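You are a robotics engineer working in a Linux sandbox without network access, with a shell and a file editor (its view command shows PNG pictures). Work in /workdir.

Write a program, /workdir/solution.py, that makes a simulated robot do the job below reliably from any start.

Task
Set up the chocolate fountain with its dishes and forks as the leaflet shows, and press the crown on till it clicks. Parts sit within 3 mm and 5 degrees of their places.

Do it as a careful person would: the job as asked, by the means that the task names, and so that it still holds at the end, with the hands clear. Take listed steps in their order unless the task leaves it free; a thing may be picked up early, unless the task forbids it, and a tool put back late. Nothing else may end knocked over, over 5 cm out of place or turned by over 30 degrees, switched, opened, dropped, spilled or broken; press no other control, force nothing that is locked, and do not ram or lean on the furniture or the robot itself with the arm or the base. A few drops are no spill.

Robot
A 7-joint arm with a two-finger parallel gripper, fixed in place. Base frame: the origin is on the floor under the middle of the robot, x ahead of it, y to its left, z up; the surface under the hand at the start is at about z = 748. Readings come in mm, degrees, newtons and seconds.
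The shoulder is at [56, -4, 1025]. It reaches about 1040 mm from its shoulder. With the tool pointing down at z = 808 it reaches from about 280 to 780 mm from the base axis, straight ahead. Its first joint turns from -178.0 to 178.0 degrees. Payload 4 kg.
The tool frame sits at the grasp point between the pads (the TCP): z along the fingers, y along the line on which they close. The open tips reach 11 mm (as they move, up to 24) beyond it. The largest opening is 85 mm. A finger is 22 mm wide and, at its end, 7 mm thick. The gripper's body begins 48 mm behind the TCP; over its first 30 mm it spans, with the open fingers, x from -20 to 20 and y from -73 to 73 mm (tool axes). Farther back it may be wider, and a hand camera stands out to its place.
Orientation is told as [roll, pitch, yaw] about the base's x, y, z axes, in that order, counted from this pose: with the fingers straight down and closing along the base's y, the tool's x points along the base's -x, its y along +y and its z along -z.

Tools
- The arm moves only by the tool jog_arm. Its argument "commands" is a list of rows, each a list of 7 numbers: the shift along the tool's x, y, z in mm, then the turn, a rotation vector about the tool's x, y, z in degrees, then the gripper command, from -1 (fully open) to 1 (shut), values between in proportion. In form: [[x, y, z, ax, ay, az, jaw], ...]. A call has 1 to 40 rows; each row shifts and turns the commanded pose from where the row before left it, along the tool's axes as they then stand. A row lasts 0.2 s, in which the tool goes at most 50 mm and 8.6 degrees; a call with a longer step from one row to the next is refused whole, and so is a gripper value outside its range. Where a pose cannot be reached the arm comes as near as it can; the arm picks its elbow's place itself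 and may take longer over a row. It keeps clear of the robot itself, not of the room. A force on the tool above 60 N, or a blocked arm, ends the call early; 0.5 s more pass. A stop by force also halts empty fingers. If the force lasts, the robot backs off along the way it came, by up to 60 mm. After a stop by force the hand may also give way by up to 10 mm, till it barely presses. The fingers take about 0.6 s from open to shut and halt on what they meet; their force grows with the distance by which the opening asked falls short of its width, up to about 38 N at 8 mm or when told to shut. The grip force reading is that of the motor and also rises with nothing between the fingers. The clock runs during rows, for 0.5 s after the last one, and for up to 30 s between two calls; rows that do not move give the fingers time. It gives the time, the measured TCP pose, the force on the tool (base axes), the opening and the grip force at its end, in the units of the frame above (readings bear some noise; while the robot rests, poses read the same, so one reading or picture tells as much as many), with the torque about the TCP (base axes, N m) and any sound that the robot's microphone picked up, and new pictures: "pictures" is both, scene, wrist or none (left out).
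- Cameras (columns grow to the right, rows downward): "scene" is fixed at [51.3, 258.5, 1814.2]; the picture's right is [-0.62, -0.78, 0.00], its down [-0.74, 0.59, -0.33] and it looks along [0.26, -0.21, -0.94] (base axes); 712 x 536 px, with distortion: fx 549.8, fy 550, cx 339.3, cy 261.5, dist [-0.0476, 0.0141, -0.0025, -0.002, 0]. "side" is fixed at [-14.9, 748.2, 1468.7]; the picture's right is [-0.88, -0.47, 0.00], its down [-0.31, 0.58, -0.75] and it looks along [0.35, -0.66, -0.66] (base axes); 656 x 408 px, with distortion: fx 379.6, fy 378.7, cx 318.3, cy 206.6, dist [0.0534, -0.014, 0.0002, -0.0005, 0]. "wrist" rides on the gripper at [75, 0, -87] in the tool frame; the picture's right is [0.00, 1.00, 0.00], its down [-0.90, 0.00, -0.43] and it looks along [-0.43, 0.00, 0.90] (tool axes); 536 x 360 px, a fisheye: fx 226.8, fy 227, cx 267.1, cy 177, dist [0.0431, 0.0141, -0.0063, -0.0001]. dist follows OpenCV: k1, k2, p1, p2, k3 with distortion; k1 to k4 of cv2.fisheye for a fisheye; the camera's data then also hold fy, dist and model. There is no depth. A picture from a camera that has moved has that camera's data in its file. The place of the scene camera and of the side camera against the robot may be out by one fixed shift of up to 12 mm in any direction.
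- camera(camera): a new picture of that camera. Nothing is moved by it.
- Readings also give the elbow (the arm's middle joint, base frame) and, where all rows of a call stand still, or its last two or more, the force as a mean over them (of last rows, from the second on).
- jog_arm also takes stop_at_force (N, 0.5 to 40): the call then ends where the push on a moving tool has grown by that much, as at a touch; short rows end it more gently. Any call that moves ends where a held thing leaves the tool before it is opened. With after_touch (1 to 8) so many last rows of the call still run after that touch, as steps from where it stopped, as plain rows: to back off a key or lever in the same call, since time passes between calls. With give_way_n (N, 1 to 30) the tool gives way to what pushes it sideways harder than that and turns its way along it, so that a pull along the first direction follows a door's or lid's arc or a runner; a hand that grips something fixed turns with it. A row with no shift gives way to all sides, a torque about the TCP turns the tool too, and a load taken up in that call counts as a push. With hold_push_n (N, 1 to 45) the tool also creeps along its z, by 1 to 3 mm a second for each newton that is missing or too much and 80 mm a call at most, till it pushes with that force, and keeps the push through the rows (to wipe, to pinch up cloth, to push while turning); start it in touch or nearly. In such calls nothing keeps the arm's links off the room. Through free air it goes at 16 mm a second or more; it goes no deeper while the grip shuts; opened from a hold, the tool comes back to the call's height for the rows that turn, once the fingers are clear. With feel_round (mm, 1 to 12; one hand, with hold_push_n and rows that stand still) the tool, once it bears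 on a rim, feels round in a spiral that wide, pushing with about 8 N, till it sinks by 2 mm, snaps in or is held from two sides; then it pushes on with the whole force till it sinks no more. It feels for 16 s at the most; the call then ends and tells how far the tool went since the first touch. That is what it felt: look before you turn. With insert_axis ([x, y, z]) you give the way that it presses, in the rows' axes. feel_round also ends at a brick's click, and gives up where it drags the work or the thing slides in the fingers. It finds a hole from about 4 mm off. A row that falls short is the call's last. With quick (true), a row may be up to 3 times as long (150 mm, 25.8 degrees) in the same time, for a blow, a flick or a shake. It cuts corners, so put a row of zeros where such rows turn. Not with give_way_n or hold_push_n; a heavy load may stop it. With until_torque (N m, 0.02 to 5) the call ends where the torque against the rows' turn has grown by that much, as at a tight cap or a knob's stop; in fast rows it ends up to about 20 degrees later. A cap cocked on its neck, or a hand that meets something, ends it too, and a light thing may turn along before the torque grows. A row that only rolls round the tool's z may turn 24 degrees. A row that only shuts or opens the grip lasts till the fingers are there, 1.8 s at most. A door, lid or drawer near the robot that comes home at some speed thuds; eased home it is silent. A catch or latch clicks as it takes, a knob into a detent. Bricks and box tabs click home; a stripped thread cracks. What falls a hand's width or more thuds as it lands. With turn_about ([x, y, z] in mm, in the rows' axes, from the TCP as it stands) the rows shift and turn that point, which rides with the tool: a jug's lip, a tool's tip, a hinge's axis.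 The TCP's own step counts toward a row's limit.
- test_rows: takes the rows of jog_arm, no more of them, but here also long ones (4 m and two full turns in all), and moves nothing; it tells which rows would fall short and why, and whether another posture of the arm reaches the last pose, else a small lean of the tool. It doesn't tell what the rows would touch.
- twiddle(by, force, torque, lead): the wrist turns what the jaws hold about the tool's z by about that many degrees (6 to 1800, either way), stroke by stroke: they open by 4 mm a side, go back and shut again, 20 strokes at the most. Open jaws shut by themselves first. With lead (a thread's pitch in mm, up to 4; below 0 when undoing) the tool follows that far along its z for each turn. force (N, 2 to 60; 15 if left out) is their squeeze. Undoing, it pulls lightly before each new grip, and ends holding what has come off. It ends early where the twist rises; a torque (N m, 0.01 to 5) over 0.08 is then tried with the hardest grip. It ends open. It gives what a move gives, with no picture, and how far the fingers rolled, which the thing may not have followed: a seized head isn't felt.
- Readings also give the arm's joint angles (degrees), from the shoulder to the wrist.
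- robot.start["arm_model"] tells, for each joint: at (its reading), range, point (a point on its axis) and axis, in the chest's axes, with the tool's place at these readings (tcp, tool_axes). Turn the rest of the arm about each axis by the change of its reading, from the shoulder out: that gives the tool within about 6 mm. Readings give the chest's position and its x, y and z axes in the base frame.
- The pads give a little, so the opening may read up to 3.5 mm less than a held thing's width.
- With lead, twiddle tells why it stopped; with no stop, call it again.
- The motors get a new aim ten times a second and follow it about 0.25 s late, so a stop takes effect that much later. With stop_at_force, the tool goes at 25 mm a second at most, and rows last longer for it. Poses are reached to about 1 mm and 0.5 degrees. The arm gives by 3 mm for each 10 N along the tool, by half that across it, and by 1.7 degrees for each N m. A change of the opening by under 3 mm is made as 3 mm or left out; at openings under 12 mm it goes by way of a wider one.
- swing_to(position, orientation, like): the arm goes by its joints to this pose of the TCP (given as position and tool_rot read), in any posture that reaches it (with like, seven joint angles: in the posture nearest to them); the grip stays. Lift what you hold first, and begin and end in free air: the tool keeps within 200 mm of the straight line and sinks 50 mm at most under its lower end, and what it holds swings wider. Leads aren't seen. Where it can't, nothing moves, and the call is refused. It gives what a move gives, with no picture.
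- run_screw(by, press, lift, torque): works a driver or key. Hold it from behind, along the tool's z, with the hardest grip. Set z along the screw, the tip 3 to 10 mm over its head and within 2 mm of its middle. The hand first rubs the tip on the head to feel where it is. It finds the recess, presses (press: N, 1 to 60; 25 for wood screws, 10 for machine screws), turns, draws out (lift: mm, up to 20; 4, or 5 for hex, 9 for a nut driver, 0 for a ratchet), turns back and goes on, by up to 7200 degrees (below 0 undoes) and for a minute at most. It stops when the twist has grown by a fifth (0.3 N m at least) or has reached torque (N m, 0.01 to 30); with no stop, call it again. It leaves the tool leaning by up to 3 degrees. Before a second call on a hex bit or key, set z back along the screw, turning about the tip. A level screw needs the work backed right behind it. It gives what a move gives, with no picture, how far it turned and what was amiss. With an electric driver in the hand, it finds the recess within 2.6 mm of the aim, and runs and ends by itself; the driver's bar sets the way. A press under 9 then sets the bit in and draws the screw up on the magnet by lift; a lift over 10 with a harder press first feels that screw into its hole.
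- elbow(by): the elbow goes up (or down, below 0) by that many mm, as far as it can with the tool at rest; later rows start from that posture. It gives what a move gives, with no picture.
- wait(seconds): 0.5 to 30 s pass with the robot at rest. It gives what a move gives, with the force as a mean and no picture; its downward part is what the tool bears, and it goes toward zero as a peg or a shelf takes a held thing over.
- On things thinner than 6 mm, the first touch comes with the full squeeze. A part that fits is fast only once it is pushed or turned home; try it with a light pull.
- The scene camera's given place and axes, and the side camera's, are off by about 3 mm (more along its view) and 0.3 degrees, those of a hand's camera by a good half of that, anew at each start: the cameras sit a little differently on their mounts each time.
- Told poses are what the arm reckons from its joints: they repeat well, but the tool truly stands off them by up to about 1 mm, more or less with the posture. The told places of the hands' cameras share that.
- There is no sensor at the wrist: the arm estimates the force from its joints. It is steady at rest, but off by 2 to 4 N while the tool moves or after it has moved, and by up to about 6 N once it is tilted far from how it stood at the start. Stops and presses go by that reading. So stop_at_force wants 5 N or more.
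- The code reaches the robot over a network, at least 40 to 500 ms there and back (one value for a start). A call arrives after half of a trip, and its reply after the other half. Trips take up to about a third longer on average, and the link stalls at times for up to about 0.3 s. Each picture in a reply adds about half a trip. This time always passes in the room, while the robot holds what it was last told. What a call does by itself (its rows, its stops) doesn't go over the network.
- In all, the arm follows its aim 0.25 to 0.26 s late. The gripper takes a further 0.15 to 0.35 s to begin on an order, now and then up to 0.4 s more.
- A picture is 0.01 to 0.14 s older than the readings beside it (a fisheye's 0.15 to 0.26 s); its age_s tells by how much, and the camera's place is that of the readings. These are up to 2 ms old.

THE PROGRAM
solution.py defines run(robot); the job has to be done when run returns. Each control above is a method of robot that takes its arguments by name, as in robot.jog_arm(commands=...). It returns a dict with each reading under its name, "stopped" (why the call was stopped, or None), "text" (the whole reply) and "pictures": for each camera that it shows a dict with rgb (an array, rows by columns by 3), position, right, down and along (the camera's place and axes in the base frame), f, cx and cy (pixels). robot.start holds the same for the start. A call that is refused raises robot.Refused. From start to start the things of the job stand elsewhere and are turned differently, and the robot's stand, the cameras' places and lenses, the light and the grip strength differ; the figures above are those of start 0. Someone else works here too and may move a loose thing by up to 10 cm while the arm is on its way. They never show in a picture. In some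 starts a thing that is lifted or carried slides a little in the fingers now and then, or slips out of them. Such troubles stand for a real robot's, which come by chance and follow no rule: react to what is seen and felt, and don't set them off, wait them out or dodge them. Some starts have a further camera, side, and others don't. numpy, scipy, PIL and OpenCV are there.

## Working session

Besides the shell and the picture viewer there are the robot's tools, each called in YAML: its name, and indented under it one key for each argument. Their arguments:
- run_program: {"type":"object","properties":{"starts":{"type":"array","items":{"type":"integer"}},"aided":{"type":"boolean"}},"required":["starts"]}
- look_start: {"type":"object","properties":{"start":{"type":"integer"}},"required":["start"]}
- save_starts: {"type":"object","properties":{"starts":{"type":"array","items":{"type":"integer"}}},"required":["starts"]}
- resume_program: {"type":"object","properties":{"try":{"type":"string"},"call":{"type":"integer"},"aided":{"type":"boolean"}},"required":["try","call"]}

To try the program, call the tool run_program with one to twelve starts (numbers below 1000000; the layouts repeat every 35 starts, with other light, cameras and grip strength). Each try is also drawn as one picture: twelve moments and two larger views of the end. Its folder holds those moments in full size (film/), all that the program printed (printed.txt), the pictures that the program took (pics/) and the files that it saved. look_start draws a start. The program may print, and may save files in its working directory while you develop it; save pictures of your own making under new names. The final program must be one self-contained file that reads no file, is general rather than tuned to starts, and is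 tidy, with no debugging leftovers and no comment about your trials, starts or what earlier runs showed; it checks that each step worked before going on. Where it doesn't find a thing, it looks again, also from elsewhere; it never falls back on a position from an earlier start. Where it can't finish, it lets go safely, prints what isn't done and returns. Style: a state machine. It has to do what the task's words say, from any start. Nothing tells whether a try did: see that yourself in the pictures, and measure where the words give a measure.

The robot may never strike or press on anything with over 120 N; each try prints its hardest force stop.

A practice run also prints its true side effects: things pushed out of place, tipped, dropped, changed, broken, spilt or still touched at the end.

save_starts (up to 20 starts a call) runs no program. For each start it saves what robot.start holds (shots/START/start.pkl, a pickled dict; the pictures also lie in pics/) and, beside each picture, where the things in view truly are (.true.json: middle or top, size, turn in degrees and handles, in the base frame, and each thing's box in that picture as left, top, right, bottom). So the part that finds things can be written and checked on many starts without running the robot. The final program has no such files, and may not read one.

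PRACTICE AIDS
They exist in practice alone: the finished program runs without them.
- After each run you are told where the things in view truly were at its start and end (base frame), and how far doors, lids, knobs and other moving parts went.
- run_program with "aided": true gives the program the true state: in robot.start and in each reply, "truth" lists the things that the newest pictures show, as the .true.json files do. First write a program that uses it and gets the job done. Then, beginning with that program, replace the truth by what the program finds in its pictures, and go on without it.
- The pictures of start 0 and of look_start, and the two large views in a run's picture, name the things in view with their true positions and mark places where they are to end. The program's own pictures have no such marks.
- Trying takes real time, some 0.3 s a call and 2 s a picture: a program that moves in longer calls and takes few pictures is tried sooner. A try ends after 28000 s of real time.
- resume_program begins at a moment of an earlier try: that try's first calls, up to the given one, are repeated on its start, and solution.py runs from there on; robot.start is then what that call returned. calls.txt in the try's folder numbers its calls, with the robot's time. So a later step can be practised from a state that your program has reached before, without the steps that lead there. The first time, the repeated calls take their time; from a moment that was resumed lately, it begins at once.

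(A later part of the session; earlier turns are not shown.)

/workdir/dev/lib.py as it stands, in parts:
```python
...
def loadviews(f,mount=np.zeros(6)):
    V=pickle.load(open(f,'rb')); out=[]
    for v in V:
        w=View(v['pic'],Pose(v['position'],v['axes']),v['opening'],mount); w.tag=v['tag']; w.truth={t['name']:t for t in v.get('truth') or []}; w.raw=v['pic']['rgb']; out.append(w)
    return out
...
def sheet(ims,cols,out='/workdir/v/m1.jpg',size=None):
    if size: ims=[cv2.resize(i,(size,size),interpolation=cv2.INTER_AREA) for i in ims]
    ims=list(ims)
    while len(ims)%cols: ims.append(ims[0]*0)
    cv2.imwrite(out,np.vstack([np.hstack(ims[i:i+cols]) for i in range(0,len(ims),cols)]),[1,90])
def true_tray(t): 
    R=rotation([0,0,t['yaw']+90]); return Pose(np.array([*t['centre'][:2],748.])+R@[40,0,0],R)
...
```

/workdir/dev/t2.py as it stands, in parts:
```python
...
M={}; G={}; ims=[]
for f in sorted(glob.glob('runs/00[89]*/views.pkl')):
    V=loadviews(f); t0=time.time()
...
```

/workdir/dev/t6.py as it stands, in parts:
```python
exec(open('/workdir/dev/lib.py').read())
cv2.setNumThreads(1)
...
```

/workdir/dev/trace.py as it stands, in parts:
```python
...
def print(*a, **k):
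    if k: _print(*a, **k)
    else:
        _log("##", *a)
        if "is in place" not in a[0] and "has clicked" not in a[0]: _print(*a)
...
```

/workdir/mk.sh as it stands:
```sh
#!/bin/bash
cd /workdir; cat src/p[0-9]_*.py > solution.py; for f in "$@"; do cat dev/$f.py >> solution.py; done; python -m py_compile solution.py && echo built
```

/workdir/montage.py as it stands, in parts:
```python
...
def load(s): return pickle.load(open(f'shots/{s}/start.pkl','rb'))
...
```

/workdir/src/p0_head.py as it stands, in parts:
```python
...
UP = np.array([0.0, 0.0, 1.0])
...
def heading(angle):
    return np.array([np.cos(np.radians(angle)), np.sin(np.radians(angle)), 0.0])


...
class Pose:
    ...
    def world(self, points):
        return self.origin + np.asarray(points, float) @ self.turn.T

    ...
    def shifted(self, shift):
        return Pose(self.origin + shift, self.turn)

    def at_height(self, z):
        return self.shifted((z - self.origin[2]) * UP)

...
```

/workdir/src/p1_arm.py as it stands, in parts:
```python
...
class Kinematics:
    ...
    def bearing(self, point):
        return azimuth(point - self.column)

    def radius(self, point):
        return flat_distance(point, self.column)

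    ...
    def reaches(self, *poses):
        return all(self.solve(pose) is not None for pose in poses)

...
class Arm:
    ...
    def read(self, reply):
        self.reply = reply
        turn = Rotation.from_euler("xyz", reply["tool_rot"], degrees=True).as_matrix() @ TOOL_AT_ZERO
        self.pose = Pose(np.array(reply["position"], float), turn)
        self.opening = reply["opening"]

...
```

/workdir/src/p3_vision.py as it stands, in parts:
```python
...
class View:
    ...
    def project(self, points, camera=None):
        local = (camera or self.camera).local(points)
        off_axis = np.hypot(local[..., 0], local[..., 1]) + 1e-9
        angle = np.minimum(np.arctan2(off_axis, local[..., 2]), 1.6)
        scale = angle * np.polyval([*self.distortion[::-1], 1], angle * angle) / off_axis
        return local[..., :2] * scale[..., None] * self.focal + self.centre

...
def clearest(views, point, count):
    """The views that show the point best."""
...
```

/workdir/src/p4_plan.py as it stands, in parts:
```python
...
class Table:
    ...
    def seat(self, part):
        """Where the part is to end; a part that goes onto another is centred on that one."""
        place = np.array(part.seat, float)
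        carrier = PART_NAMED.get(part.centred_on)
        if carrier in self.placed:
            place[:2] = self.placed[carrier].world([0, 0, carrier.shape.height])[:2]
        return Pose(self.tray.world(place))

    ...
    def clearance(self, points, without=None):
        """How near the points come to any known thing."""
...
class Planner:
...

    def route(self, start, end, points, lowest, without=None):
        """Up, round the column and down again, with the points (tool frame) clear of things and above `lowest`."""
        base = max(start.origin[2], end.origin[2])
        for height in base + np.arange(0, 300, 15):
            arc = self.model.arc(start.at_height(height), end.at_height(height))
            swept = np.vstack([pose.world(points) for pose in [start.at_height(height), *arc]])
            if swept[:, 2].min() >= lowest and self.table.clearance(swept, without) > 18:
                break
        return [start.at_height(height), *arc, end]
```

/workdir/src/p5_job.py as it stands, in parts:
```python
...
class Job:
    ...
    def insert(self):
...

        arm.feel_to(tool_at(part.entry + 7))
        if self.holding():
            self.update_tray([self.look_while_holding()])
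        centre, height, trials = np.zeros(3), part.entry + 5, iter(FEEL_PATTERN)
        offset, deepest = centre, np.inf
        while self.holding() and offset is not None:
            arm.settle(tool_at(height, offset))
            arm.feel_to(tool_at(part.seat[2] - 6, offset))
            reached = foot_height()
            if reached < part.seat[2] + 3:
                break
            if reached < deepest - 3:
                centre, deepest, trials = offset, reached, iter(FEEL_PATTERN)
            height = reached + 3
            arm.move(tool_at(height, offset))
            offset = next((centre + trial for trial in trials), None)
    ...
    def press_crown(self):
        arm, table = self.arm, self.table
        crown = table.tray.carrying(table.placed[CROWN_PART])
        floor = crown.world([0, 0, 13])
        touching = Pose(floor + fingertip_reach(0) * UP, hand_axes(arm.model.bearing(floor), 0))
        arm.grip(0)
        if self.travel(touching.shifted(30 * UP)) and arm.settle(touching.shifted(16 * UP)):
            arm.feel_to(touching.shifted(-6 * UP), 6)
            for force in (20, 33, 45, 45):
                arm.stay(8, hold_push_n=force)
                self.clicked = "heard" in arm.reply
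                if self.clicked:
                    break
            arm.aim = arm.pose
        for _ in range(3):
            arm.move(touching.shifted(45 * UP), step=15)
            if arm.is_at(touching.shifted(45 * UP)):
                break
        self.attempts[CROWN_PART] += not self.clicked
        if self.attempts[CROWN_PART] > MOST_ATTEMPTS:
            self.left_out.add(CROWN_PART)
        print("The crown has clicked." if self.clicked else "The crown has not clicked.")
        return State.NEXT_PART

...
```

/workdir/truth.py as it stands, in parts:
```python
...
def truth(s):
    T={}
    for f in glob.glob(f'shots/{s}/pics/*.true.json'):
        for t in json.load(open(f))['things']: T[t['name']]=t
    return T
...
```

```bash
cd /workdir; grep -v "  view" runs/010*/trace.txt | sed -e "s/{'stop_at_force': \([0-9]*\)}/sf\1/; s/stopped in row.*changed.*/TOUCH/" | cut -c1-150 | sed -n '95,290p'
```

```text
  measure 0.60 [64. 56. 60.] [  50.5 -209.3   12.4] tilt 0.0 ERR [-0.9  0.5  0.4] truetilt 0
  jog 112 sf8 [  47.2 -208.   148.9] tilt 164.9 F [0.4, 0.4, 0.9] w 40.8  
  grip 24.8 49.4
TAKE tower -> CARRY t=251 call 114 cpu 58 J3 7.8
  held 0.47 foot change [ 0.8 -0.9  0. ] swing 0.0 ERR [-0.3  0.2  0.6] truetilt 0
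  tray True 0.63 [398.3 452.6 747.5] 44.8 ERR [-0.1  0.4 -0.5]
CARRY tower -> INSERT t=257 call 116 cpu 59 J3 13.0
  jog 117 sf8 [ -2.8   2.1 335.8] tilt 164.8 F [0.5, 0.7, -1.3] w 24.8  
  held 0.48 foot change [-0.8  0.1  0.7] swing 0.1 ERR [-1.6 -0.   0. ] truetilt 0
  tray True 0.67 [397.7 452.7 747.8] 44.8 ERR [-0.6  0.5 -0.2]
  jog 120 sf8 [ -1.9   3.5 196.7] tilt 164.8 F [-1.4, -0.4, 1.3] w 24.8 TOUCH
INSERT tower -> CHECK t=273 call 122 cpu 59 J3 13.1
  tray True 0.67 [397.6 452.6 747.7] 44.8 ERR [-0.8  0.4 -0.3]
  measure 0.50 [49. 51.] [ 1.1  1.7 60.5] tilt 0.0 ERR [-0.8  0.6  0.5] truetilt 0
## The tower is in place.
CHECK tower -> NEXT_PART t=281 call 127 cpu 59 J3 2.3
NEXT_PART large tier -> FIND_PART t=281 call 127 cpu 59 J3 2.3
  measure 0.63 [67. 58.] [-123.   245.3   13. ] tilt 0.0 ERR [-0.6 -0.2  1.5] truetilt 0
FIND_PART large tier -> TAKE t=289 call 131 cpu 59 J3 -9.4
  plan Plan(lean=35, spin=np.float64(82.5), opening=60.5, spot=None) [82.5 35.   0. ]
  measure 0.61 [68. 50. 64.] [-123.4  245.    12.8] tilt 0.0 ERR [-0.6 -0.6  1.3] truetilt 0
  jog 137 sf8 [-129.3  240.3   57.9] tilt 144.8 F [1.5, 1.2, 0.8] w 60.9  
  grip 44.5 49.4
TAKE large tier -> CARRY t=303 call 139 cpu 62 J3 0.0
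  held 0.65 foot change [ 0.3 -0.1  0.2] swing 0.1 ERR [-1.1 -0.1  0.8] truetilt 0
  tray True 0.49 [397.2 452.8 747.5] 44.8 ERR [-1.2  0.6 -0.5]
CARRY large tier -> INSERT t=310 call 141 cpu 63 J3 -1.8
  jog 142 sf8 [ -5.8   0.  248.4] tilt 145.0 F [1.1, 0.4, -0.8] w 44.5  
  held 0.63 foot change [ 0.2 -0.3  0.1] swing 0.0 ERR [-1.2  0.   1.1] truetilt 0
  tray True 0.50 [397.5 452.9 747.6] 44.8 ERR [-0.9  0.7 -0.4]
  jog 146 sf8 [ -7.3   1.  135.7] tilt 144.6 F [1.3, 0.5, 2.1] w 44.5 TOUCH
INSERT large tier -> CHECK t=325 call 148 cpu 63 J3 -1.7
  tray True 0.64 [397.5 452.3 747.6] 44.8 ERR [-0.8  0.1 -0.4]
  measure 0.56 [53. 58.] [ 0.3  2.4 91.2] tilt 0.0 ERR [-1.  -0.8  1.7] truetilt 0
## The large tier is in place.
CHECK large tier -> NEXT_PART t=331 call 153 cpu 63 J3 -20.6
  swing 155 True
NEXT_PART middle tier -> FIND_PART t=336 call 155 cpu 63 J3 -0.9
  measure 0.60 [64. 56.] [-144.7  392.5   13.2] tilt 0.0 ERR [-1.8 -0.4  1. ] truetilt 0
FIND_PART middle tier -> TAKE t=344 call 159 cpu 64 J3 -16.5
  plan Plan(lean=20, spin=np.float64(97.5), opening=55, spot=None) [97.5 20.   0. ]
  measure 0.61 [63. 57. 65.] [-144.7  392.5   13.3] tilt 0.0 ERR [-1.8 -0.4  1.1] truetilt 0
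  jog 166 sf8 [-147.4  388.6   56.5] tilt 160.4 F [1.4, 0.8, 0.5] w 55.1  
  grip 38.4 49.6
TAKE middle tier -> CARRY t=363 call 168 cpu 69 J3 -14.5
  held 0.58 foot change [-0.3  0.2  0.1] swing 0.6 ERR [-0.5  0.4  1.6] truetilt 0
  tray True 0.65 [397.6 452.9 747.3] 44.9 ERR [-0.8  0.6 -0.7]
CARRY middle tier -> INSERT t=371 call 170 cpu 69 J3 -7.7
  jog 171 sf8 [ -3.9   1.3 247.9] tilt 160.1 F [0.7, 0.8, 0.8] w 38.4  
  held 0.57 foot change [-0.5 -0.1  0.2] swing 0.1 ERR [-1.5  0.4  1.8] truetilt 0
  tray True 0.63 [397.3 452.7 747.5] 44.9 ERR [-1.   0.5 -0.5]
  jog 174 sf8 [ -3.1   1.  167.5] tilt 159.7 F [1.8, 1.9, 2.2] w 37.7 TOUCH
INSERT middle tier -> CHECK t=384 call 176 cpu 70 J3 -8.3
  tray True 0.66 [397.6 452.2 747.6] 44.9 ERR [-0.8 -0.  -0.4]
  measure 0.43 [41. 45.] [  0.8   1.8 123.9] tilt 0.0 ERR [-1.2  0.   0.7] truetilt 0
## The middle tier is in place.
CHECK middle tier -> NEXT_PART t=390 call 181 cpu 70 J3 -22.8
  swing 183 True
NEXT_PART small tier -> FIND_PART t=395 call 183 cpu 70 J3 -1.3
  measure 0.56 [55. 57.] [ 44.2 240.7  12.8] tilt 0.0 ERR [-0.9 -0.   1.1] truetilt 0
FIND_PART small tier -> TAKE t=402 call 187 cpu 70 J3 -9.5
  plan Plan(lean=20, spin=np.float64(75.0), opening=49.8, spot=None) [75. 20.  0.]
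  measure 0.57 [56. 54. 62.] [ 44.2 240.5  12.9] tilt 0.0 ERR [-0.8 -0.2  1.2] truetilt 0
  jog 193 sf8 [ 40.1 238.   52.9] tilt 160.0 F [0.5, 1.2, -0.3] w 50.3  
  grip 33.7 50.0
TAKE small tier -> CARRY t=420 call 195 cpu 76 J3 -8.8
  held 0.52 foot change [ 0.7 -0.3 -0.2] swing 0.4 ERR [-0.9 -0.1  1.6] truetilt 0
  tray True 0.64 [397.6 452.5 747.4] 44.9 ERR [-0.8  0.3 -0.6]
CARRY small tier -> INSERT t=427 call 197 cpu 77 J3 -6.0
  jog 198 sf8 [ -4.2   0.7 244. ] tilt 160.1 F [0.7, 2.5, 0.0] w 33.7  
  held 0.51 foot change [-0.3  0.2  0.2] swing 0.0 ERR [-0.6  0.   1.2] truetilt 0
  tray True 0.67 [397.  452.4 747.4] 44.9 ERR [-1.4  0.1 -0.6]
  jog 201 sf8 [ -3.2   1.1 197.4] tilt 160.6 F [-0.2, 0.9, 1.2] w 33.7 TOUCH
INSERT small tier -> CHECK t=438 call 203 cpu 77 J3 -6.6
  tray True 0.67 [397.6 452.6 747.5] 44.9 ERR [-0.7  0.4 -0.5]
  measure 0.44 [44. 44.] [  1.6   2.1 156.9] tilt 0.0 ERR [-0.8  0.2  1.2] truetilt 0
## The small tier is in place.
CHECK small tier -> NEXT_PART t=444 call 208 cpu 78 J3 -7.7
NEXT_PART crown -> FIND_PART t=444 call 208 cpu 78 J3 -7.7
  measure 0.52 [51. 53.] [  52.7 -389.9   12.3] tilt 0.0 ERR [-0.   0.4  0.3] truetilt 0
FIND_PART crown -> TAKE t=451 call 212 cpu 78 J3 1.6
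  plan Plan(lean=10, spin=np.float64(15.0), opening=55, spot=None) [15. 10.  0.]
  measure 0.49 [50. 53. 42.] [  52.7 -389.9   12.4] tilt 0.0 ERR [-0.   0.4  0.4] truetilt 0
  jog 218 sf8 [  50.2 -388.6   41.5] tilt 170.1 F [1.2, -0.1, 0.7] w 54.7  
  grip 39.1 49.7
TAKE crown -> CARRY t=467 call 220 cpu 82 J3 4.0
  held 0.50 foot change [-0.8  0.   0.7] swing 0.9 ERR [-0.4  0.7  1.6] truetilt 0
  tray True 0.64 [397.6 452.3 747.6] 44.9 ERR [-0.8  0.  -0.4]
CARRY crown -> INSERT t=475 call 222 cpu 82 J3 -6.6
  jog 223 sf8 [ -1.9   1.4 231.3] tilt 169.3 F [0.3, -0.5, 0.5] w 38.8  
  held 0.47 foot change [0.1 0.5 0.3] swing 0.3 ERR [-0.7  0.3  1.3] truetilt 1
  tray True 0.65 [397.4 453.  748.4] 44.9 ERR [-1.   0.8  0.4]
  jog 226 sf8 [ -0.8   1.4 219.1] tilt 169.0 F [0.2, -0.3, 0.7] w 38.8 TOUCH
INSERT crown -> CHECK t=484 call 228 cpu 82 J3 -7.0
  tray True 0.67 [397.7 452.7 747.5] 44.9 ERR [-0.7  0.5 -0.5]
  measure 0.46 [49. 43.] [  0.5   1.9 190.1] tilt 0.0 ERR [-1.3  0.4  1.1] truetilt 0
## The crown is in place.
CHECK crown -> NEXT_PART t=490 call 233 cpu 83 J3 -8.1
NEXT_PART crown -> PRESS_CROWN t=490 call 233 cpu 83 J3 -8.1
  grip 0.0 40.2
  jog 237 sf6 [  0.9   1.7 224.9] tilt 179.9 F [-0.7, -0.7, 5.2] w 0.0  
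  jog 238 {'hold_push_n': 20} [  1.1   2.  223.8] tilt 179.6 F [-1.5, -3.1, 19.8] w 0.0  {'heard': 'snap'}
  SHORT [  0.2   1.5 260.1] tilt 179.7 goal [  0.5   1.9 273. ] tilt 180.0 [49.6, 37.5, -7.4, 60.5, 4.3, 82.3, -2.4] chest axes: [[1.0, 0.0, 0.0], [0.
## The crown has clicked.
PRESS_CROWN crown -> NEXT_PART t=503 call 240 cpu 83 J3 -7.2
NEXT_PART fudge dish -> FIND_PART t=503 call 240 cpu 83 J3 -7.2
  measure 0.73 [73. 73.] [-144.2 -268.9   12.5] tilt 0.0 ERR [-0.9  0.3  0.8] truetilt 0
FIND_PART fudge dish -> TAKE t=512 call 245 cpu 83 J3 -4.9
  plan Plan(lean=5, spin=np.float64(-7.5), opening=64, spot=None) [-7.5  5.   0. ]
  measure 0.72 [71. 73. 72.] [-144.1 -268.9   12.4] tilt 0.0 ERR [-0.9  0.4  0.7] truetilt 0
  jog 252 sf8 [-144.6 -268.2   50.8] tilt 175.0 F [0.9, 0.5, 2.1] w 64.3  
  grip 47.3 49.7
TAKE fudge dish -> CARRY t=526 call 254 cpu 83 J3 8.1
  held 0.62 foot change [-0.5  0.1 -0.5] swing 0.4 ERR [-0.6  0.2  0.4] truetilt 0
  tray True 0.64 [398.5 452.8 746.9] 44.8 ERR [ 0.2  0.6 -1.1]
CARRY fudge dish -> INSERT t=530 call 256 cpu 84 J3 -5.9
  jog 257 sf8 [-127.2  -96.1   62.5] tilt 174.9 F [0.9, 0.7, 0.4] w 47.3  
  held 0.68 foot change [-0.1  0.2 -0.1] swing 0.0 ERR [-0.6  0.1 -0.2] truetilt 0
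  tray True 0.61 [398.6 452.9 747.1] 44.8 ERR [ 0.3  0.7 -0.9]
  jog 261 sf8 [-125.9  -95.9   47.2] tilt 174.3 F [-0.3, -0.6, 1.5] w 47.3 TOUCH
INSERT fudge dish -> CHECK t=541 call 263 cpu 84 J3 -6.4
  tray True 0.61 [398.5 452.7 746.9] 44.9 ERR [ 0.2  0.5 -1.1]
  measure 0.68 [66. 70.] [-125.3  -96.     8.2] tilt 0.0 ERR [-0.4  0.2  0.5] truetilt 0
## The fudge dish is in place.
CHECK fudge dish -> NEXT_PART t=548 call 268 cpu 84 J3 -9.6
NEXT_PART banana dish -> FIND_PART t=548 call 268 cpu 84 J3 -9.6
  measure 0.75 [78. 73.] [-162.6 -414.5   12.6] tilt 0.0 ERR [-0.1  0.3  0.9] truetilt 0
FIND_PART banana dish -> TAKE t=554 call 272 cpu 84 J3 -1.5
  plan Plan(lean=5, spin=np.float64(7.5), opening=64, spot=None) [7.5 5.  0. ]
  measure 0.73 [75. 73. 72.] [-162.5 -414.4   12.4] tilt 0.0 ERR [-0.1  0.4  0.7] truetilt 0
  jog 280 sf8 [-163.2 -413.2   51.5] tilt 174.7 F [-0.1, 0.7, 0.1] w 64.3  
  grip 47.6 50.2
TAKE banana dish -> CARRY t=569 call 282 cpu 85 J3 -0.4
  held 0.63 foot change [-0.1  0.2 -0.5] swing 0.3 ERR [-0.5  0.   0.5] truetilt 0
  tray True 0.60 [398.5 452.6 747.2] 44.9 ERR [ 0.1  0.4 -0.8]
CARRY banana dish -> INSERT t=576 call 284 cpu 86 J3 -29.2
  jog 285 sf8 [-125.2  -33.    64.4] tilt 174.1 F [-0.5, 0.9, 0.3] w 47.6  
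  held 0.72 foot change [-0.1 -0.1 -0.3] swing 0.2 ERR [-0.7  0.3 -0.2] truetilt 0
  tray True 0.54 [398.3 452.7 746.9] 44.8 ERR [-0.1  0.5 -1.1]
  jog 289 sf8 [-126.2  -33.5   48.2] tilt 174.1 F [0.1, -0.8, 0.7] w 47.6 TOUCH
INSERT banana dish -> CHECK t=587 call 291 cpu 86 J3 -29.6
  tray True 0.56 [398.1 452.8 746.9] 45.0 ERR [-0.1  0.5 -1.1]
  measure 0.67 [70. 64.] [-125.8  -31.6    9. ] tilt 0.0 ERR [-0.4  0.4  1.3] truetilt 0
## The banana dish is in place.
CHECK banana dish -> NEXT_PART t=595 call 296 cpu 86 J3 -11.9
NEXT_PART marshmallow dish -> FIND_PART t=595 call 296 cpu 86 J3 -11.9
  measure 0.77 [76. 79.] [-145.6 -201.9   12.5] tilt 0.0 ERR [-1.   0.   0.8] truetilt 0
FIND_PART marshmallow dish -> TAKE t=600 call 300 cpu 86 J3 -8.1
  plan Plan(lean=10, spin=np.float64(30.0), opening=64, spot=None) [30. 10.  0.]
  measure 0.75 [76. 75. 73.] [-145.8 -202.    12.5] tilt 0.0 ERR [-1.  -0.1  0.8] truetilt 0
  jog 305 sf8 [-148.1 -201.6   52.4] tilt 170.1 F [1.2, 1.1, 1.0] w 64.3  
  grip 47.3 49.4
TAKE marshmallow dish -> CARRY t=613 call 307 cpu 88 J3 -5.2
  held 0.64 foot change [-0.1 -0.4 -0.1] swing 0.1 ERR [-0.8 -0.  -0.4] truetilt 0
  tray True 0.54 [398.  452.6 747. ] 44.9 ERR [-0.3  0.3 -1. ]
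CARRY marshmallow dish -> INSERT t=616 call 309 cpu 89 J3 11.5
  jog 310 sf8 [-127.3   33.6   63.6] tilt 170.2 F [-0.3, 1.4, 0.8] w 47.3  
  held 0.65 foot change [0.3 0.2 0.1] swing 0.1 ERR [-1.3 -0.1 -0. ] truetilt 0
  tray True 0.44 [398.  452.3 746.5] 44.8 ERR [-0.4  0.1 -1.5]
  jog 316 sf8 [-127.5   34.4   48. ] tilt 169.8 F [-2.0, -0.7, 2.3] w 47.3 TOUCH
INSERT marshmallow dish -> CHECK t=630 call 318 cpu 89 J3 12.0
  tray True 0.57 [398.2 452.6 746.9] 44.9 ERR [-0.1  0.3 -1.1]
  measure 0.70 [71. 69.] [-126.5   31.9    8.3] tilt 0.0 ERR [-0.9 -0.2  0.6] truetilt 0
## The marshmallow dish is in place.
CHECK marshmallow dish -> NEXT_PART t=638 call 323 cpu 89 J3 -18.0
  swing 325 True
NEXT_PART strawberry dish -> FIND_PART t=642 call 325 cpu 89 J3 -1.9
  measure 0.76 [76. 76.] [-144.1 -334.2   12. ] tilt 0.0 ERR [-0.8  0.3  0.3] truetilt 0
FIND_PART strawberry dish -> TAKE t=648 call 329 cpu 90 J3 4.0
  plan Plan(lean=5, spin=np.float64(15.0), opening=64, spot=None) [15.  5.  0.]
  measure 0.74 [79. 71. 73.] [-144.2 -334.2   12.1] tilt 0.0 ERR [-0.9  0.1  0.4] truetilt 0
  jog 335 sf8 [-144.5 -333.5   50.7] tilt 175.0 F [-1.7, 0.4, 0.6] w 64.3  
  grip 47.3 49.6
TAKE strawberry dish -> CARRY t=661 call 337 cpu 90 J3 6.4
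  held 0.65 foot change [ 0.2  0.1 -0.7] swing 0.3 ERR [-0.2 -0.4 -0.4] truetilt 0
  tray True 0.44 [397.6 452.9 747.1] 44.9 ERR [-0.7  0.6 -0.9]
CARRY strawberry dish -> INSERT t=670 call 339 cpu 91 J3 -16.9
  jog 340 sf8 [-126.1   94.9   63.2] tilt 174.7 F [0.6, 0.9, 1.1] w 47.3  
  held 0.77 foot change [-0.1  0.1 -0.3] swing 0.0 ERR [-1.  -0.1 -0.1] truetilt 0
  tray True 0.40 [398.2 451.8 746.6] 44.6 ERR [-0.3 -0.3 -1.4]
  jog 343 sf8 [-125.8   95.    47.3] tilt 174.7 F [-0.2, 1.5, 2.7] w 47.3 TOUCH
INSERT strawberry dish -> CHECK t=680 call 345 cpu 91 J3 -17.1
  tray True 0.44 [398.1 452.6 746.7] 44.7 ERR [-0.3  0.4 -1.3]
  measure 0.72 [72. 72.] [-125.5   95.7    8.5] tilt 0.0 ERR [-0.5  0.1  0.8] truetilt 0
## The strawberry dish is in place.
CHECK strawberry dish -> NEXT_PART t=687 call 350 cpu 91 J3 -10.0
NEXT_PART green fork -> FIND_PART t=687 call 350 cpu 91 J3 -10.0
  measure 0.58 [45. 71.] [ -43.8 -266.9   13.9] tilt 0.0 ERR [-1.2  0.2 -1.1] truetilt 0
FIND_PART green fork -> TAKE t=693 call 354 cpu 91 J3 0.8
  plan Plan(lean=5, spin=np.float64(22.5), opening=28.8, spot=None) [22.5  5.   0. ]
  measure 0.60 [47. 66. 67.] [ -44.  -267.2   14.4] tilt 0.0 ERR [-1.1 -0.1 -0.6] truetilt 0
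  jog 359 sf8 [ -45.5 -266.1  110. ] tilt 175.1 F [-0.2, 0.6, 2.0] w 28.9  
  grip 12.9 49.8
TAKE green fork -> CARRY t=706 call 361 cpu 92 J3 2.4
  held 0.54 foot change [-1.8  0.2  0.6] swing 0.9 ERR [-0.9 -0.5  0.3] truetilt 0
  tray True 0.53 [397.4 452.5 748. ] 44.8 ERR [-1.   0.3 -0. ]
```

```bash
cd /workdir; grep -v "  view" runs/010*/trace.txt | sed -e "s/{'stop_at_force': \([0-9]*\)}/sf\1/; s/stopped in row.*changed.*/TOUCH/" | cut -c1-130 | sed -n '291,374p' | grep -v "^  tray\|^NEXT\|^FIND"; grep -v "  view" runs/010*/trace.txt | sed -e "s/{'stop_at_force': \([0-9]*\)}/sf\1/; s/stopped in row.*changed.*/TOUCH/" | cut -c1-200 | sed -n '1,88p' | grep -v "^  tray\|^NEXT\|search"
```

```text
CARRY green fork -> INSERT t=716 call 364 cpu 92 J3 -6.0
  jog 365 sf8 [ 21.  107.7 172.7] tilt 174.4 F [-0.3, 1.3, 0.9] w 12.9  
  held 0.51 foot change [-0.1  0.1  0.1] swing 0.0 ERR [-1.4 -1.   0.8] truetilt 1
  jog 371 sf8 [ 19.9 107.  112. ] tilt 173.7 F [-0.6, 1.2, 0.7] w 12.9 TOUCH
INSERT green fork -> CHECK t=731 call 373 cpu 92 J3 -6.6
  measure 0.61 [58. 64.] [ 22.7 108.1  17.4] tilt 0.0 ERR [-0.8 -0.2  0.4] truetilt 1
## The green fork is in place.
CHECK green fork -> NEXT_PART t=738 call 378 cpu 92 J3 -6.3
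  measure 0.65 [55. 76.] [ -42.3 -399.1   14.8] tilt 0.0 ERR [-0.8  0.6 -0.2] truetilt 0
  plan Plan(lean=5, spin=np.float64(15.0), opening=28.8, spot=None) [15.  5.  0.]
  measure 0.66 [52. 76. 71.] [ -42.3 -399.2   14.5] tilt 0.0 ERR [-0.7  0.6 -0.5] truetilt 0
  jog 387 sf8 [ -42.5 -398.4  111.1] tilt 175.2 F [0.6, 0.0, -0.7] w 29.2  
  grip 12.9 49.9
TAKE blue fork -> CARRY t=758 call 389 cpu 93 J3 2.8
  held 0.61 foot change [-0.3  0.1 -0.1] swing 0.2 ERR [-1.5 -0.6  0. ] truetilt 0
CARRY blue fork -> INSERT t=769 call 392 cpu 93 J3 -12.3
  jog 393 sf8 [-50.4 107.8 174.8] tilt 175.4 F [0.5, 0.5, 0.4] w 12.9  
  held 0.59 foot change [-0.3  0.2  0.1] swing 0.1 ERR [-0.7 -0.8  0.3] truetilt 0
  jog 398 sf8 [-51.9 107.5 113.6] tilt 174.6 F [0.2, 1.0, 2.3] w 12.9 TOUCH
INSERT blue fork -> CHECK t=782 call 400 cpu 93 J3 -12.9
  measure 0.67 [57. 76.] [-51.4 108.3  17.1] tilt 0.0 ERR [-0.   0.1  0.1] truetilt 1
## The blue fork is in place.
CHECK blue fork -> NEXT_PART t=790 call 405 cpu 93 J3 -13.3
  measure 0.72 [66. 79.] [ -45.1 -200.5   14.4] tilt 0.0 ERR [-1.1  0.3 -0.6] truetilt 0
  plan Plan(lean=5, spin=np.float64(30.0), opening=28.8, spot=None) [30.  5.  0.]
  measure 0.73 [67. 78. 75.] [ -45.1 -200.5   14.5] tilt 0.0 ERR [-1.1  0.2 -0.5] truetilt 0
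  jog 415 sf8 [ -46.2 -199.8  110.5] tilt 175.0 F [-0.2, 0.4, 1.2] w 28.6  
  grip 12.9 50.2
TAKE orange fork -> CARRY t=810 call 417 cpu 93 J3 -8.4
  held 0.47 foot change [-0.6  0.2 -0. ] swing 0.2 ERR [-0.5 -0.2  0.4] truetilt 1
CARRY orange fork -> INSERT t=813 call 419 cpu 94 J3 -12.0
  jog 420 sf8 [  21.1 -107.3  174.7] tilt 175.0 F [-1.0, 0.3, 0.5] w 12.9  
  held 0.43 foot change [-0.2  0.  -0.1] swing 0.1 ERR [-1.5 -0.1  0.6] truetilt 1
  jog 426 sf8 [  21.  -107.4  112.6] tilt 174.8 F [-0.2, 0.2, 1.2] w 12.9 TOUCH
INSERT orange fork -> CHECK t=827 call 428 cpu 94 J3 -12.3
  measure 0.57 [44. 73.] [  22.  -106.9   16.5] tilt 0.0 ERR [-1.2  0.4 -0.5] truetilt 1
## The orange fork is in place.
CHECK orange fork -> NEXT_PART t=835 call 433 cpu 94 J3 -12.0
  measure 0.65 [58. 72.] [ -43.7 -332.6   15. ] tilt 0.0 ERR [-0.9  0.8  0. ] truetilt 0
  plan Plan(lean=5, spin=np.float64(22.5), opening=28.8, spot=None) [22.5  5.   0. ]
  measure 0.65 [56. 72. 67.] [ -43.7 -332.7   15. ] tilt 0.0 ERR [-0.9  0.8 -0. ] truetilt 0
  jog 445 sf8 [ -44.6 -331.8  111.2] tilt 175.1 F [-0.1, 0.9, 0.5] w 28.6  
  grip 12.9 49.9
TAKE purple fork -> CARRY t=856 call 447 cpu 94 J3 -5.9
  held 0.51 foot change [-0.2  0.1 -0.3] swing 0.2 ERR [-0.9  0.6  0. ] truetilt 0
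CARRY purple fork -> INSERT t=860 call 449 cpu 94 J3 -13.1
  jog 450 sf8 [ -53.  -107.8  175.6] tilt 175.0 F [0.1, 1.3, 1.7] w 12.9  
  held 0.57 foot change [-1.6 -0.3  0.8] swing 1.2 ERR [-0.7 -0.3  0.8] truetilt 0
  jog 454 sf8 [ -53.9 -107.9  113.1] tilt 173.6 F [0.3, 0.4, 0.8] w 12.9 TOUCH
INSERT purple fork -> CHECK t=872 call 456 cpu 95 J3 -13.9
  measure 0.64 [55. 73.] [ -50.9 -107.    16.8] tilt 1.0 ERR [-0.5  0.  -0.2] truetilt 1
## The purple fork is in place.
CHECK purple fork -> NEXT_PART t=880 call 461 cpu 95 J3 -17.1
  measure 0.41 [46. 36.] [-126.2  -95.3    4.8] tilt 0.0 ERR [-2.2 -0.2 -2.9] truetilt 0
  measure 0.78 [83. 73.] [-125.5  -31.5    8.5] tilt 0.0 ERR [-0.7  0.5  0.8] truetilt 0
  measure 0.74 [74. 74.] [-126.7   32.1    8.3] tilt 0.0 ERR [-1.5 -0.2  0.6] truetilt 0
  measure 0.68 [68. 68.] [-125.3   96.4    7.8] tilt 0.0 ERR [-1.   0.2  0.1] truetilt 0
  measure 0.68 [66. 71.] [ 22.9 108.1  15.1] tilt 0.0 ERR [-0.2  0.1 -1.9] truetilt 1
  measure 0.73 [66. 79.] [-52.7 107.7  16.4] tilt 0.8 ERR [-0.2  0.1 -0.6] truetilt 1
  measure 0.57 [62. 52.] [  21.5 -107.8   16.7] tilt 0.0 ERR [-1.8 -0.8 -0.3] truetilt 1
  measure 0.36 [13. 56.] [ -52.4 -108.3   16.4] tilt 0.0 ERR [-0.8 -1.2 -0.6] truetilt 1
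FINAL_CHECK purple fork -> FINISH t=888 call 467 cpu 95 J3 -16.5
  swing 470 True
## The fountain is set up.
FINISH purple fork -> DONE t=894 call 470 cpu 95 J3 -1.0
  swing 1 True
  mount [-1.57, 1.17, 2.43, -0.17, -0.03, 0.1]
FIND_TRAY  -> SURVEY t=20 call 8 cpu 1 J3 -56.7
SURVEY  -> NEXT_PART t=40 call 22 cpu 45 J3 -30.1
  swing 24 True
  jog 25 {} [-24.1 383.9 332.1] tilt 167.4 F [0.2, 1.4, 0.4] w 85.3  {'out of reach, approached as far as the arm can': 'row 29 (row 29: joint 4 at its end (1 is at the shoulder); short by 12.0 mm and
  SHORT [-24.1 383.9 332.1] tilt 167.4 goal [-49.7 423.4 112.3] tilt 168.0 [86.1, 60.1, -8.2, 2.2, 9.2, 105.1, -5.3] chest axes: [[1.0, 0.0, 0.0], [0.0, 1.0, 0.0], [0.0, 0.0, 1.0]]
  swing 27 True
  jog 28 {} [-53.9 415.9 328.1] tilt 167.7 F [0.9, 1.4, 0.4] w 85.3  {'out of reach, approached as far as the arm can': 'row 6 (row 6: joint 4 at its end (1 is at the shoulder); short by 8.0 mm and 0.
  SHORT [-53.9 415.9 328.1] tilt 167.7 goal [-49.7 423.4 112.3] tilt 168.0 [89.9, 60.2, 2.3, 2.3, -1.0, 105.3, -5.2] chest axes: [[1.0, 0.0, 0.0], [0.0, 1.0, 0.0], [0.0, 0.0, 1.0]]
  swing 30 True
  jog 31 {} [-55.  418.2 329.9] tilt 167.4 F [0.4, -0.6, 1.7] w 85.3  {'out of reach, approached as far as the arm can': 'row 5 (row 5: joint 4 at its end (1 is at the shoulder); short by 7.0 mm and 0
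  SHORT [-55.  418.2 329.9] tilt 167.4 goal [-49.7 423.4 112.3] tilt 168.0 [90.1, 60.1, 3.6, 2.2, -2.3, 105.2, -5.1] chest axes: [[1.0, 0.0, 0.0], [0.0, 1.0, 0.0], [0.0, 0.0, 1.0]]
  swing 33 True
  jog 34 {} [-54.5 418.2 330.3] tilt 167.4 F [0.9, 1.2, -0.8] w 85.3  {'out of reach, approached as far as the arm can': 'row 5 (row 5: joint 4 at its end (1 is at the shoulder); short by 7.0 mm and 1
  SHORT [-54.5 418.2 330.3] tilt 167.4 goal [-49.7 423.4 112.3] tilt 168.0 [90.2, 60.1, 5.7, 2.1, -4.3, 105.3, -5.2] chest axes: [[1.0, 0.0, 0.0], [0.0, 1.0, 0.0], [0.0, 0.0, 1.0]]
  swing 36 True
  jog 37 {} [ 26.6 319.4 328.4] tilt 167.6 F [0.6, 1.3, -0.1] w 85.3  {'out of reach, approached as far as the arm can': 'row 7 (row 7: joint 4 at its end (1 is at the shoulder); short by 11.0 mm and 
  SHORT [ 26.6 319.4 328.4] tilt 167.6 goal [ 37.1 317.5 112.3] tilt 168.0 [78.6, 60.7, 4.0, 1.0, -5.4, 106.0, 5.5] chest axes: [[1.0, 0.0, 0.0], [0.0, 1.0, 0.0], [0.0, 0.0, 1.0]]
  swing 39 True
  jog 40 {} [ 30.8 313.9 330.1] tilt 167.4 F [-0.2, -0.1, 0.1] w 85.3  {'out of reach, approached as far as the arm can': 'row 5 (row 5: joint 4 at its end (1 is at the shoulder); short by 7.0 mm and 
  SHORT [ 30.8 313.9 330.1] tilt 167.4 goal [ 37.1 317.5 112.3] tilt 168.0 [78.2, 60.1, 0.6, 2.3, -1.7, 105.0, 5.4] chest axes: [[1.0, 0.0, 0.0], [0.0, 1.0, 0.0], [0.0, 0.0, 1.0]]
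  swing 42 True
  jog 43 {} [ 30.6 313.  329.7] tilt 167.6 F [1.1, 0.3, -0.5] w 85.3  {'out of reach, approached as far as the arm can': 'row 5 (row 5: joint 4 at its end (1 is at the shoulder); short by 7.0 mm and 0
  SHORT [ 30.6 313.  329.7] tilt 167.6 goal [ 37.1 317.5 112.3] tilt 168.0 [78.1, 60.1, 0.6, 2.2, -1.7, 105.2, 5.2] chest axes: [[1.0, 0.0, 0.0], [0.0, 1.0, 0.0], [0.0, 0.0, 1.0]]
  swing 45 True
  jog 46 {} [ 32.1 313.2 329.6] tilt 167.4 F [0.5, 0.0, 0.6] w 85.3  {'out of reach, approached as far as the arm can': 'row 5 (row 5: joint 4 at its end (1 is at the shoulder); short by 6.0 mm and 0.
  SHORT [ 32.1 313.2 329.6] tilt 167.4 goal [ 37.1 317.5 112.3] tilt 168.0 [78.0, 60.5, -0.1, 1.6, -1.1, 105.4, 5.2] chest axes: [[1.0, 0.0, 0.0], [0.0, 1.0, 0.0], [0.0, 0.0, 1.0]]
  swing 48 True
FIND_PART basin -> FIND_PART t=141 call 52 cpu 46 J3 -0.5
  measure 0.55 [56. 55.] [ 13.8 386.9  14. ] tilt 0.0 ERR [-0.8 -0.4  2. ] truetilt 0
FIND_PART basin -> TAKE t=147 call 56 cpu 46 J3 -3.3
  plan Plan(lean=30, spin=np.float64(82.5), opening=68, spot=None) [82.5 30.   0. ]
  measure 0.55 [57. 54. 53.] [ 13.7 386.8  13.7] tilt 0.0 ERR [-0.8 -0.5  1.7] truetilt 0
  jog 62 sf8 [  8.9 382.5  43.9] tilt 149.8 F [0.8, 1.5, -1.1] w 68.3  
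  grip 52.0 49.7
TAKE basin -> CARRY t=162 call 64 cpu 50 J3 -0.7
  held 0.53 foot change [0.1 0.1 0.3] swing 0.0 ERR [-0.4 -0.1  2.3] truetilt 0
CARRY basin -> INSERT t=169 call 66 cpu 50 J3 0.9
  jog 67 sf8 [ -6.1  -1.3 116.2] tilt 149.6 F [1.1, 1.2, -0.2] w 52.0  
  held 0.55 foot change [-0.4  0.4 -0.3] swing 0.2 ERR [-1.5 -0.1  2.1] truetilt 0
  jog 71 sf8 [-5.5 -0.7 88.1] tilt 149.3 F [1.4, 1.6, 0.4] w 52.0 TOUCH
INSERT basin -> CHECK t=180 call 73 cpu 51 J3 2.2
  measure 0.56 [52. 60.] [ 0.4  0.4 57. ] tilt 0.0 ERR [-0.5  0.2  1. ] truetilt 0
## The basin is in place.
CHECK basin -> NEXT_PART t=186 call 78 cpu 51 J3 1.6
  measure 0.55 [48. 61.] [  51.3 -299.1   10.7] tilt 0.0 ERR [-1.1  0.8 -1.3] truetilt 0
FIND_PART auger -> TAKE t=192 call 82 cpu 51 J3 9.1
  plan Plan(lean=10, spin=np.float64(22.5), opening=31, spot=None) [22.5 10.   0. ]
  measure 0.53 [48. 60. 51.] [  51.2 -299.5   10.2] tilt 0.0 ERR [-0.9  0.4 -1.8] truetilt 0
  jog 88 sf8 [  48.8 -297.9  132.5] tilt 170.1 F [-0.7, 0.3, 1.7] w 30.9  
  grip 15.6 49.5
TAKE auger -> CARRY t=205 call 90 cpu 51 J3 11.5
  held 0.64 foot change [-0.2 -0.  -0.1] swing 0.1 ERR [-0.8  0.5 -1.8] truetilt 0
CARRY auger -> INSERT t=212 call 92 cpu 52 J3 3.3
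  jog 93 sf8 [ -2.6  -0.5 209.5] tilt 170.1 F [0.5, -0.2, -0.2] w 15.3  
  held 0.63 foot change [ 0.   0.1 -0.2] swing 0.0 ERR [-0.4  0.7 -1.2] truetilt 0
  jog 96 sf8 [ -3.   0. 181.] tilt 170.1 F [-0.3, -0.9, 6.3] w 15.3  
INSERT auger -> CHECK t=222 call 98 cpu 52 J3 2.6
  measure 0.57 [56. 58.] [-0.6  0.8 59.9] tilt 0.0 ERR [-1.3  0.4 -0.1] truetilt 0
```

View /workdir/runs/010_start49/film.png

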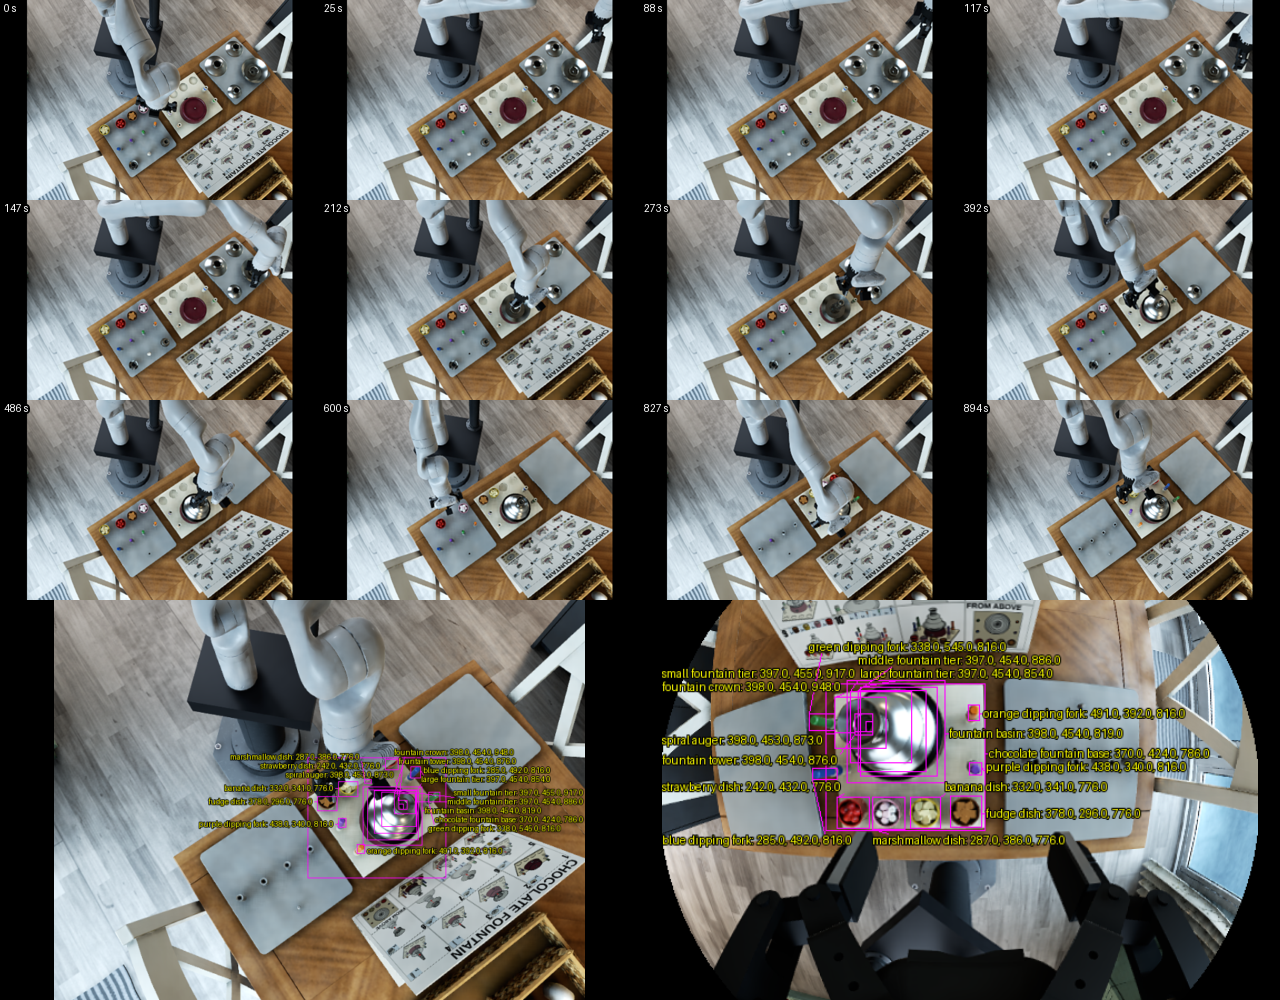

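```bash
cd /workdir; ls shots | tr '\n' ' '; python - <<'E'
import json,glob,collections
c=collections.defaultdict(list)
for f in glob.glob('shots/*/pics/*scene*.true.json')+glob.glob('shots/*/*scene*.true.json'):
    d=json.load(open(f)); d=d['things'] if isinstance(d,dict) and 'things' in d else d
    for t in d: c[t['name']].append(t)
for n,l in c.items(): print(n,len(l),l[0].get('size'))
E
```

```text
0 1 10 11 12 13 14 15 16 17 18 19 2 20 21 22 23 24 25 26 27 28 29 3 30 31 32 33 34 4 5 6 7 8 9 chocolate fountain base 35 [260.0, 244.0, 76.0]
fountain basin 35 [140.0, 136.0, 30.0]
spiral auger 35 [16.0, 16.0, 130.0]
fountain tower 35 [41.0, 39.0, 136.0]
large fountain tier 35 [120.0, 114.0, 33.0]
middle fountain tier 35 [98.0, 93.0, 30.0]
small fountain tier 35 [76.0, 72.0, 27.0]
strawberry dish 35 [48.0, 48.0, 41.0]
marshmallow dish 35 [48.0, 48.0, 41.0]
banana dish 35 [48.0, 48.0, 41.0]
fudge dish 35 [48.0, 48.0, 41.0]
blue dipping fork 35 [13.0, 13.0, 102.0]
green dipping fork 35 [13.0, 13.0, 102.0]
orange dipping fork 35 [13.0, 13.0, 102.0]
purple dipping fork 35 [13.0, 13.0, 102.0]
fountain crown 35 [42.0, 42.0, 24.0]
```

```bash
cd /workdir; ls shots/3 shots/3/pics; ls v | head -80; ls runs; ls pics | head -30
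```

```text
shots/3:
pics
start.pkl

shots/3/pics:
000_scene.json
000_scene.png
000_scene.true.json
000_side.json
000_side.png
000_side.true.json
000_wrist.json
000_wrist.png
000_wrist.true.json
a.jpg
a.png
b.jpg
c.jpg
d.jpg
m0.jpg
m1.jpg
m12.jpg
m18.jpg
m2.jpg
m24.jpg
m3.jpg
m30.jpg
m6.jpg
par14.pkl
par14b.pkl
003_start0
004_start14
005_start14
006_start14
007_start14
008_start0
008_start12
008_start31
008_start5
009_start37
009_start38
009_start41
009_start52
009_start55
009_start62
009_start64
009_start68
010_start49
```

```bash
cd /workdir; cat > dev/leaf.py <<'E'
exec(open('dev/lib.py').read())
ims=[]
for d in sorted(glob.glob('runs/00[89]_*')):
    V=loadviews(d+'/views.pkl'); t=[v.truth['chocolate fountain base'] for v in V if 'chocolate fountain base' in v.truth][-1]
    T=true_tray(t)
    # rectify the leaflet's area
    xs=np.arange(400,80,-0.8); ys=np.arange(300,-300,-0.8)
    P=T.world(np.stack(np.broadcast_arrays(xs[:,None],ys[None,:],0*xs[:,None]),-1))
    c=T.world([200,-120,0]); v=clearest(V,c,1)[0]
    px=v.project(P).astype(np.float32)
    im=cv2.remap(v.raw[:,:,::-1],px,None,cv2.INTER_CUBIC); cv2.putText(im,d[-8:],(5,20),0,.7,(0,255,0),2); ims.append(cv2.resize(im,None,fx=.6,fy=.6,interpolation=cv2.INTER_AREA))
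sheet(ims,3)
E
python dev/leaf.py
```

```text
(no output)
```

View /workdir/v/m1.jpg

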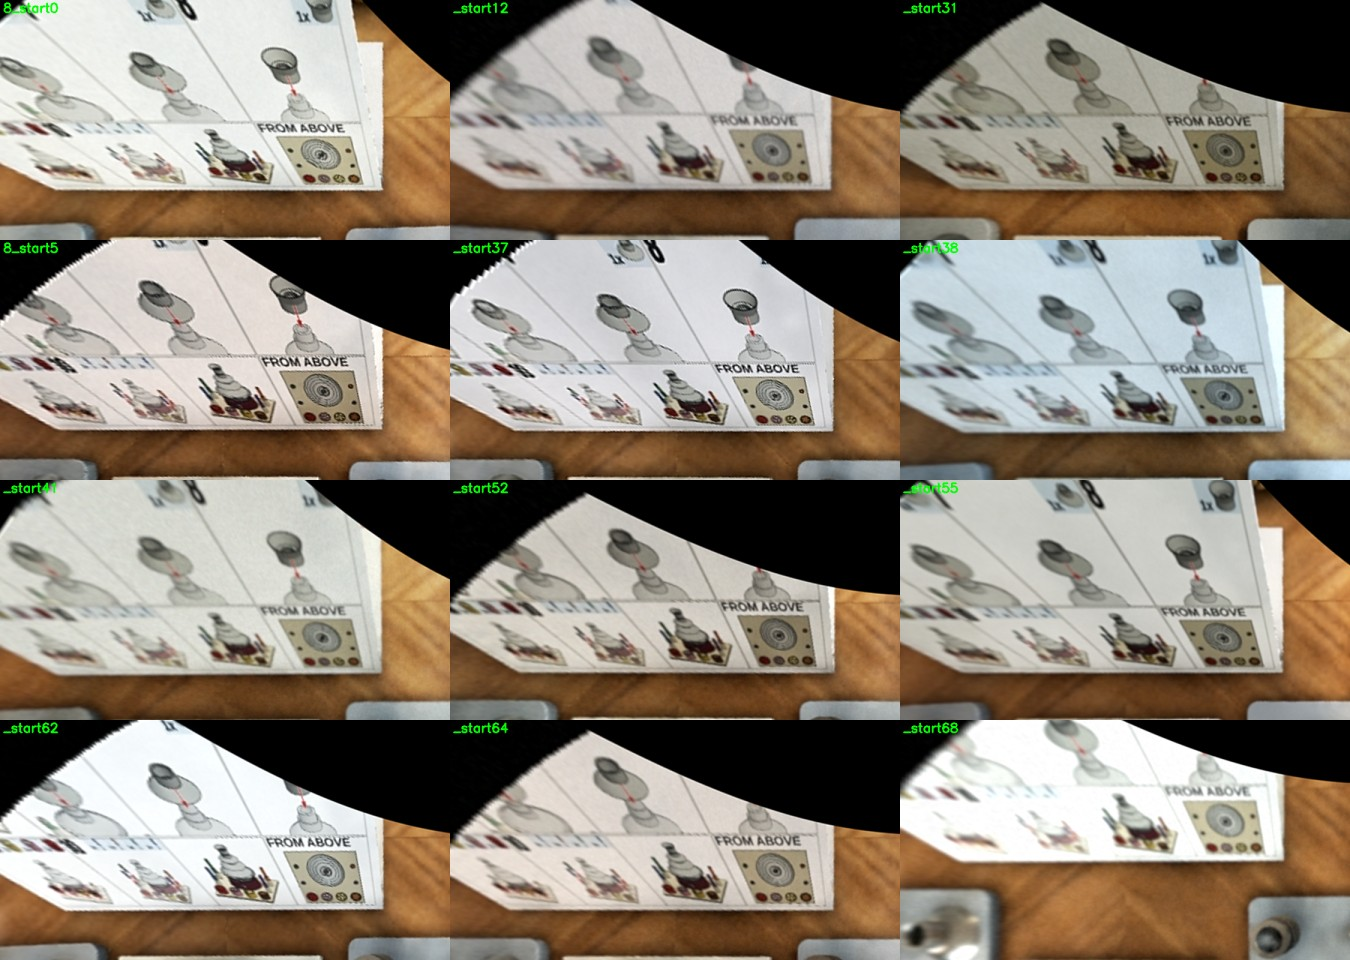

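```bash
cd /workdir; python - <<'E'
import re
p='src/p4_plan.py'; s=open(p).read()
i=s.index("    def route(")
s=s[:i]+'''    def raised(self, pose, height):
        """The pose taken up to the height, and toward the middle of the arm's reach if need be."""
        if height <= pose.origin[2]:
            return pose
        inward = np.sign(500 - self.model.radius(pose.origin)) * heading(self.model.bearing(pose.origin))
        choices = (pose.at_height(height).shifted(step * inward) for step in range(0, 200, 15))
        return next((choice for choice in choices if self.model.reaches(choice)), pose.at_height(height))

    def route(self, start, end, points, lowest):
        """Up, round the column and down again, with the points (tool frame) clear of things and above `lowest`."""
        base = min(start.origin[2], end.origin[2])
        for height in base + np.arange(0, 330, 15):
            first, last = self.raised(start, height), self.raised(end, height)
            arc = [first, *self.model.arc(first, last)]
            swept = np.vstack([pose.world(points) for pose in arc])
            if swept[:, 2].min() >= lowest and self.table.clearance(swept) > 18:
                break
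        up, down = ([self.raised(pose, level) for level in np.arange(pose.origin[2], height, 45)[1:]] for pose in (start, end))
        return [*up, *arc, *down[::-1], end]
'''
open(p,'w').write(s)
p='src/p5_job.py'; s=open(p).read()
s=s.replace("part.seat[2] - 6,","part.seat[2] - 12,").replace("touching.shifted(-6 * UP), 6","touching.shifted(-12 * UP), 6")
open(p,'w').write(s)
E
./mk.sh trace
```

```text
built
```

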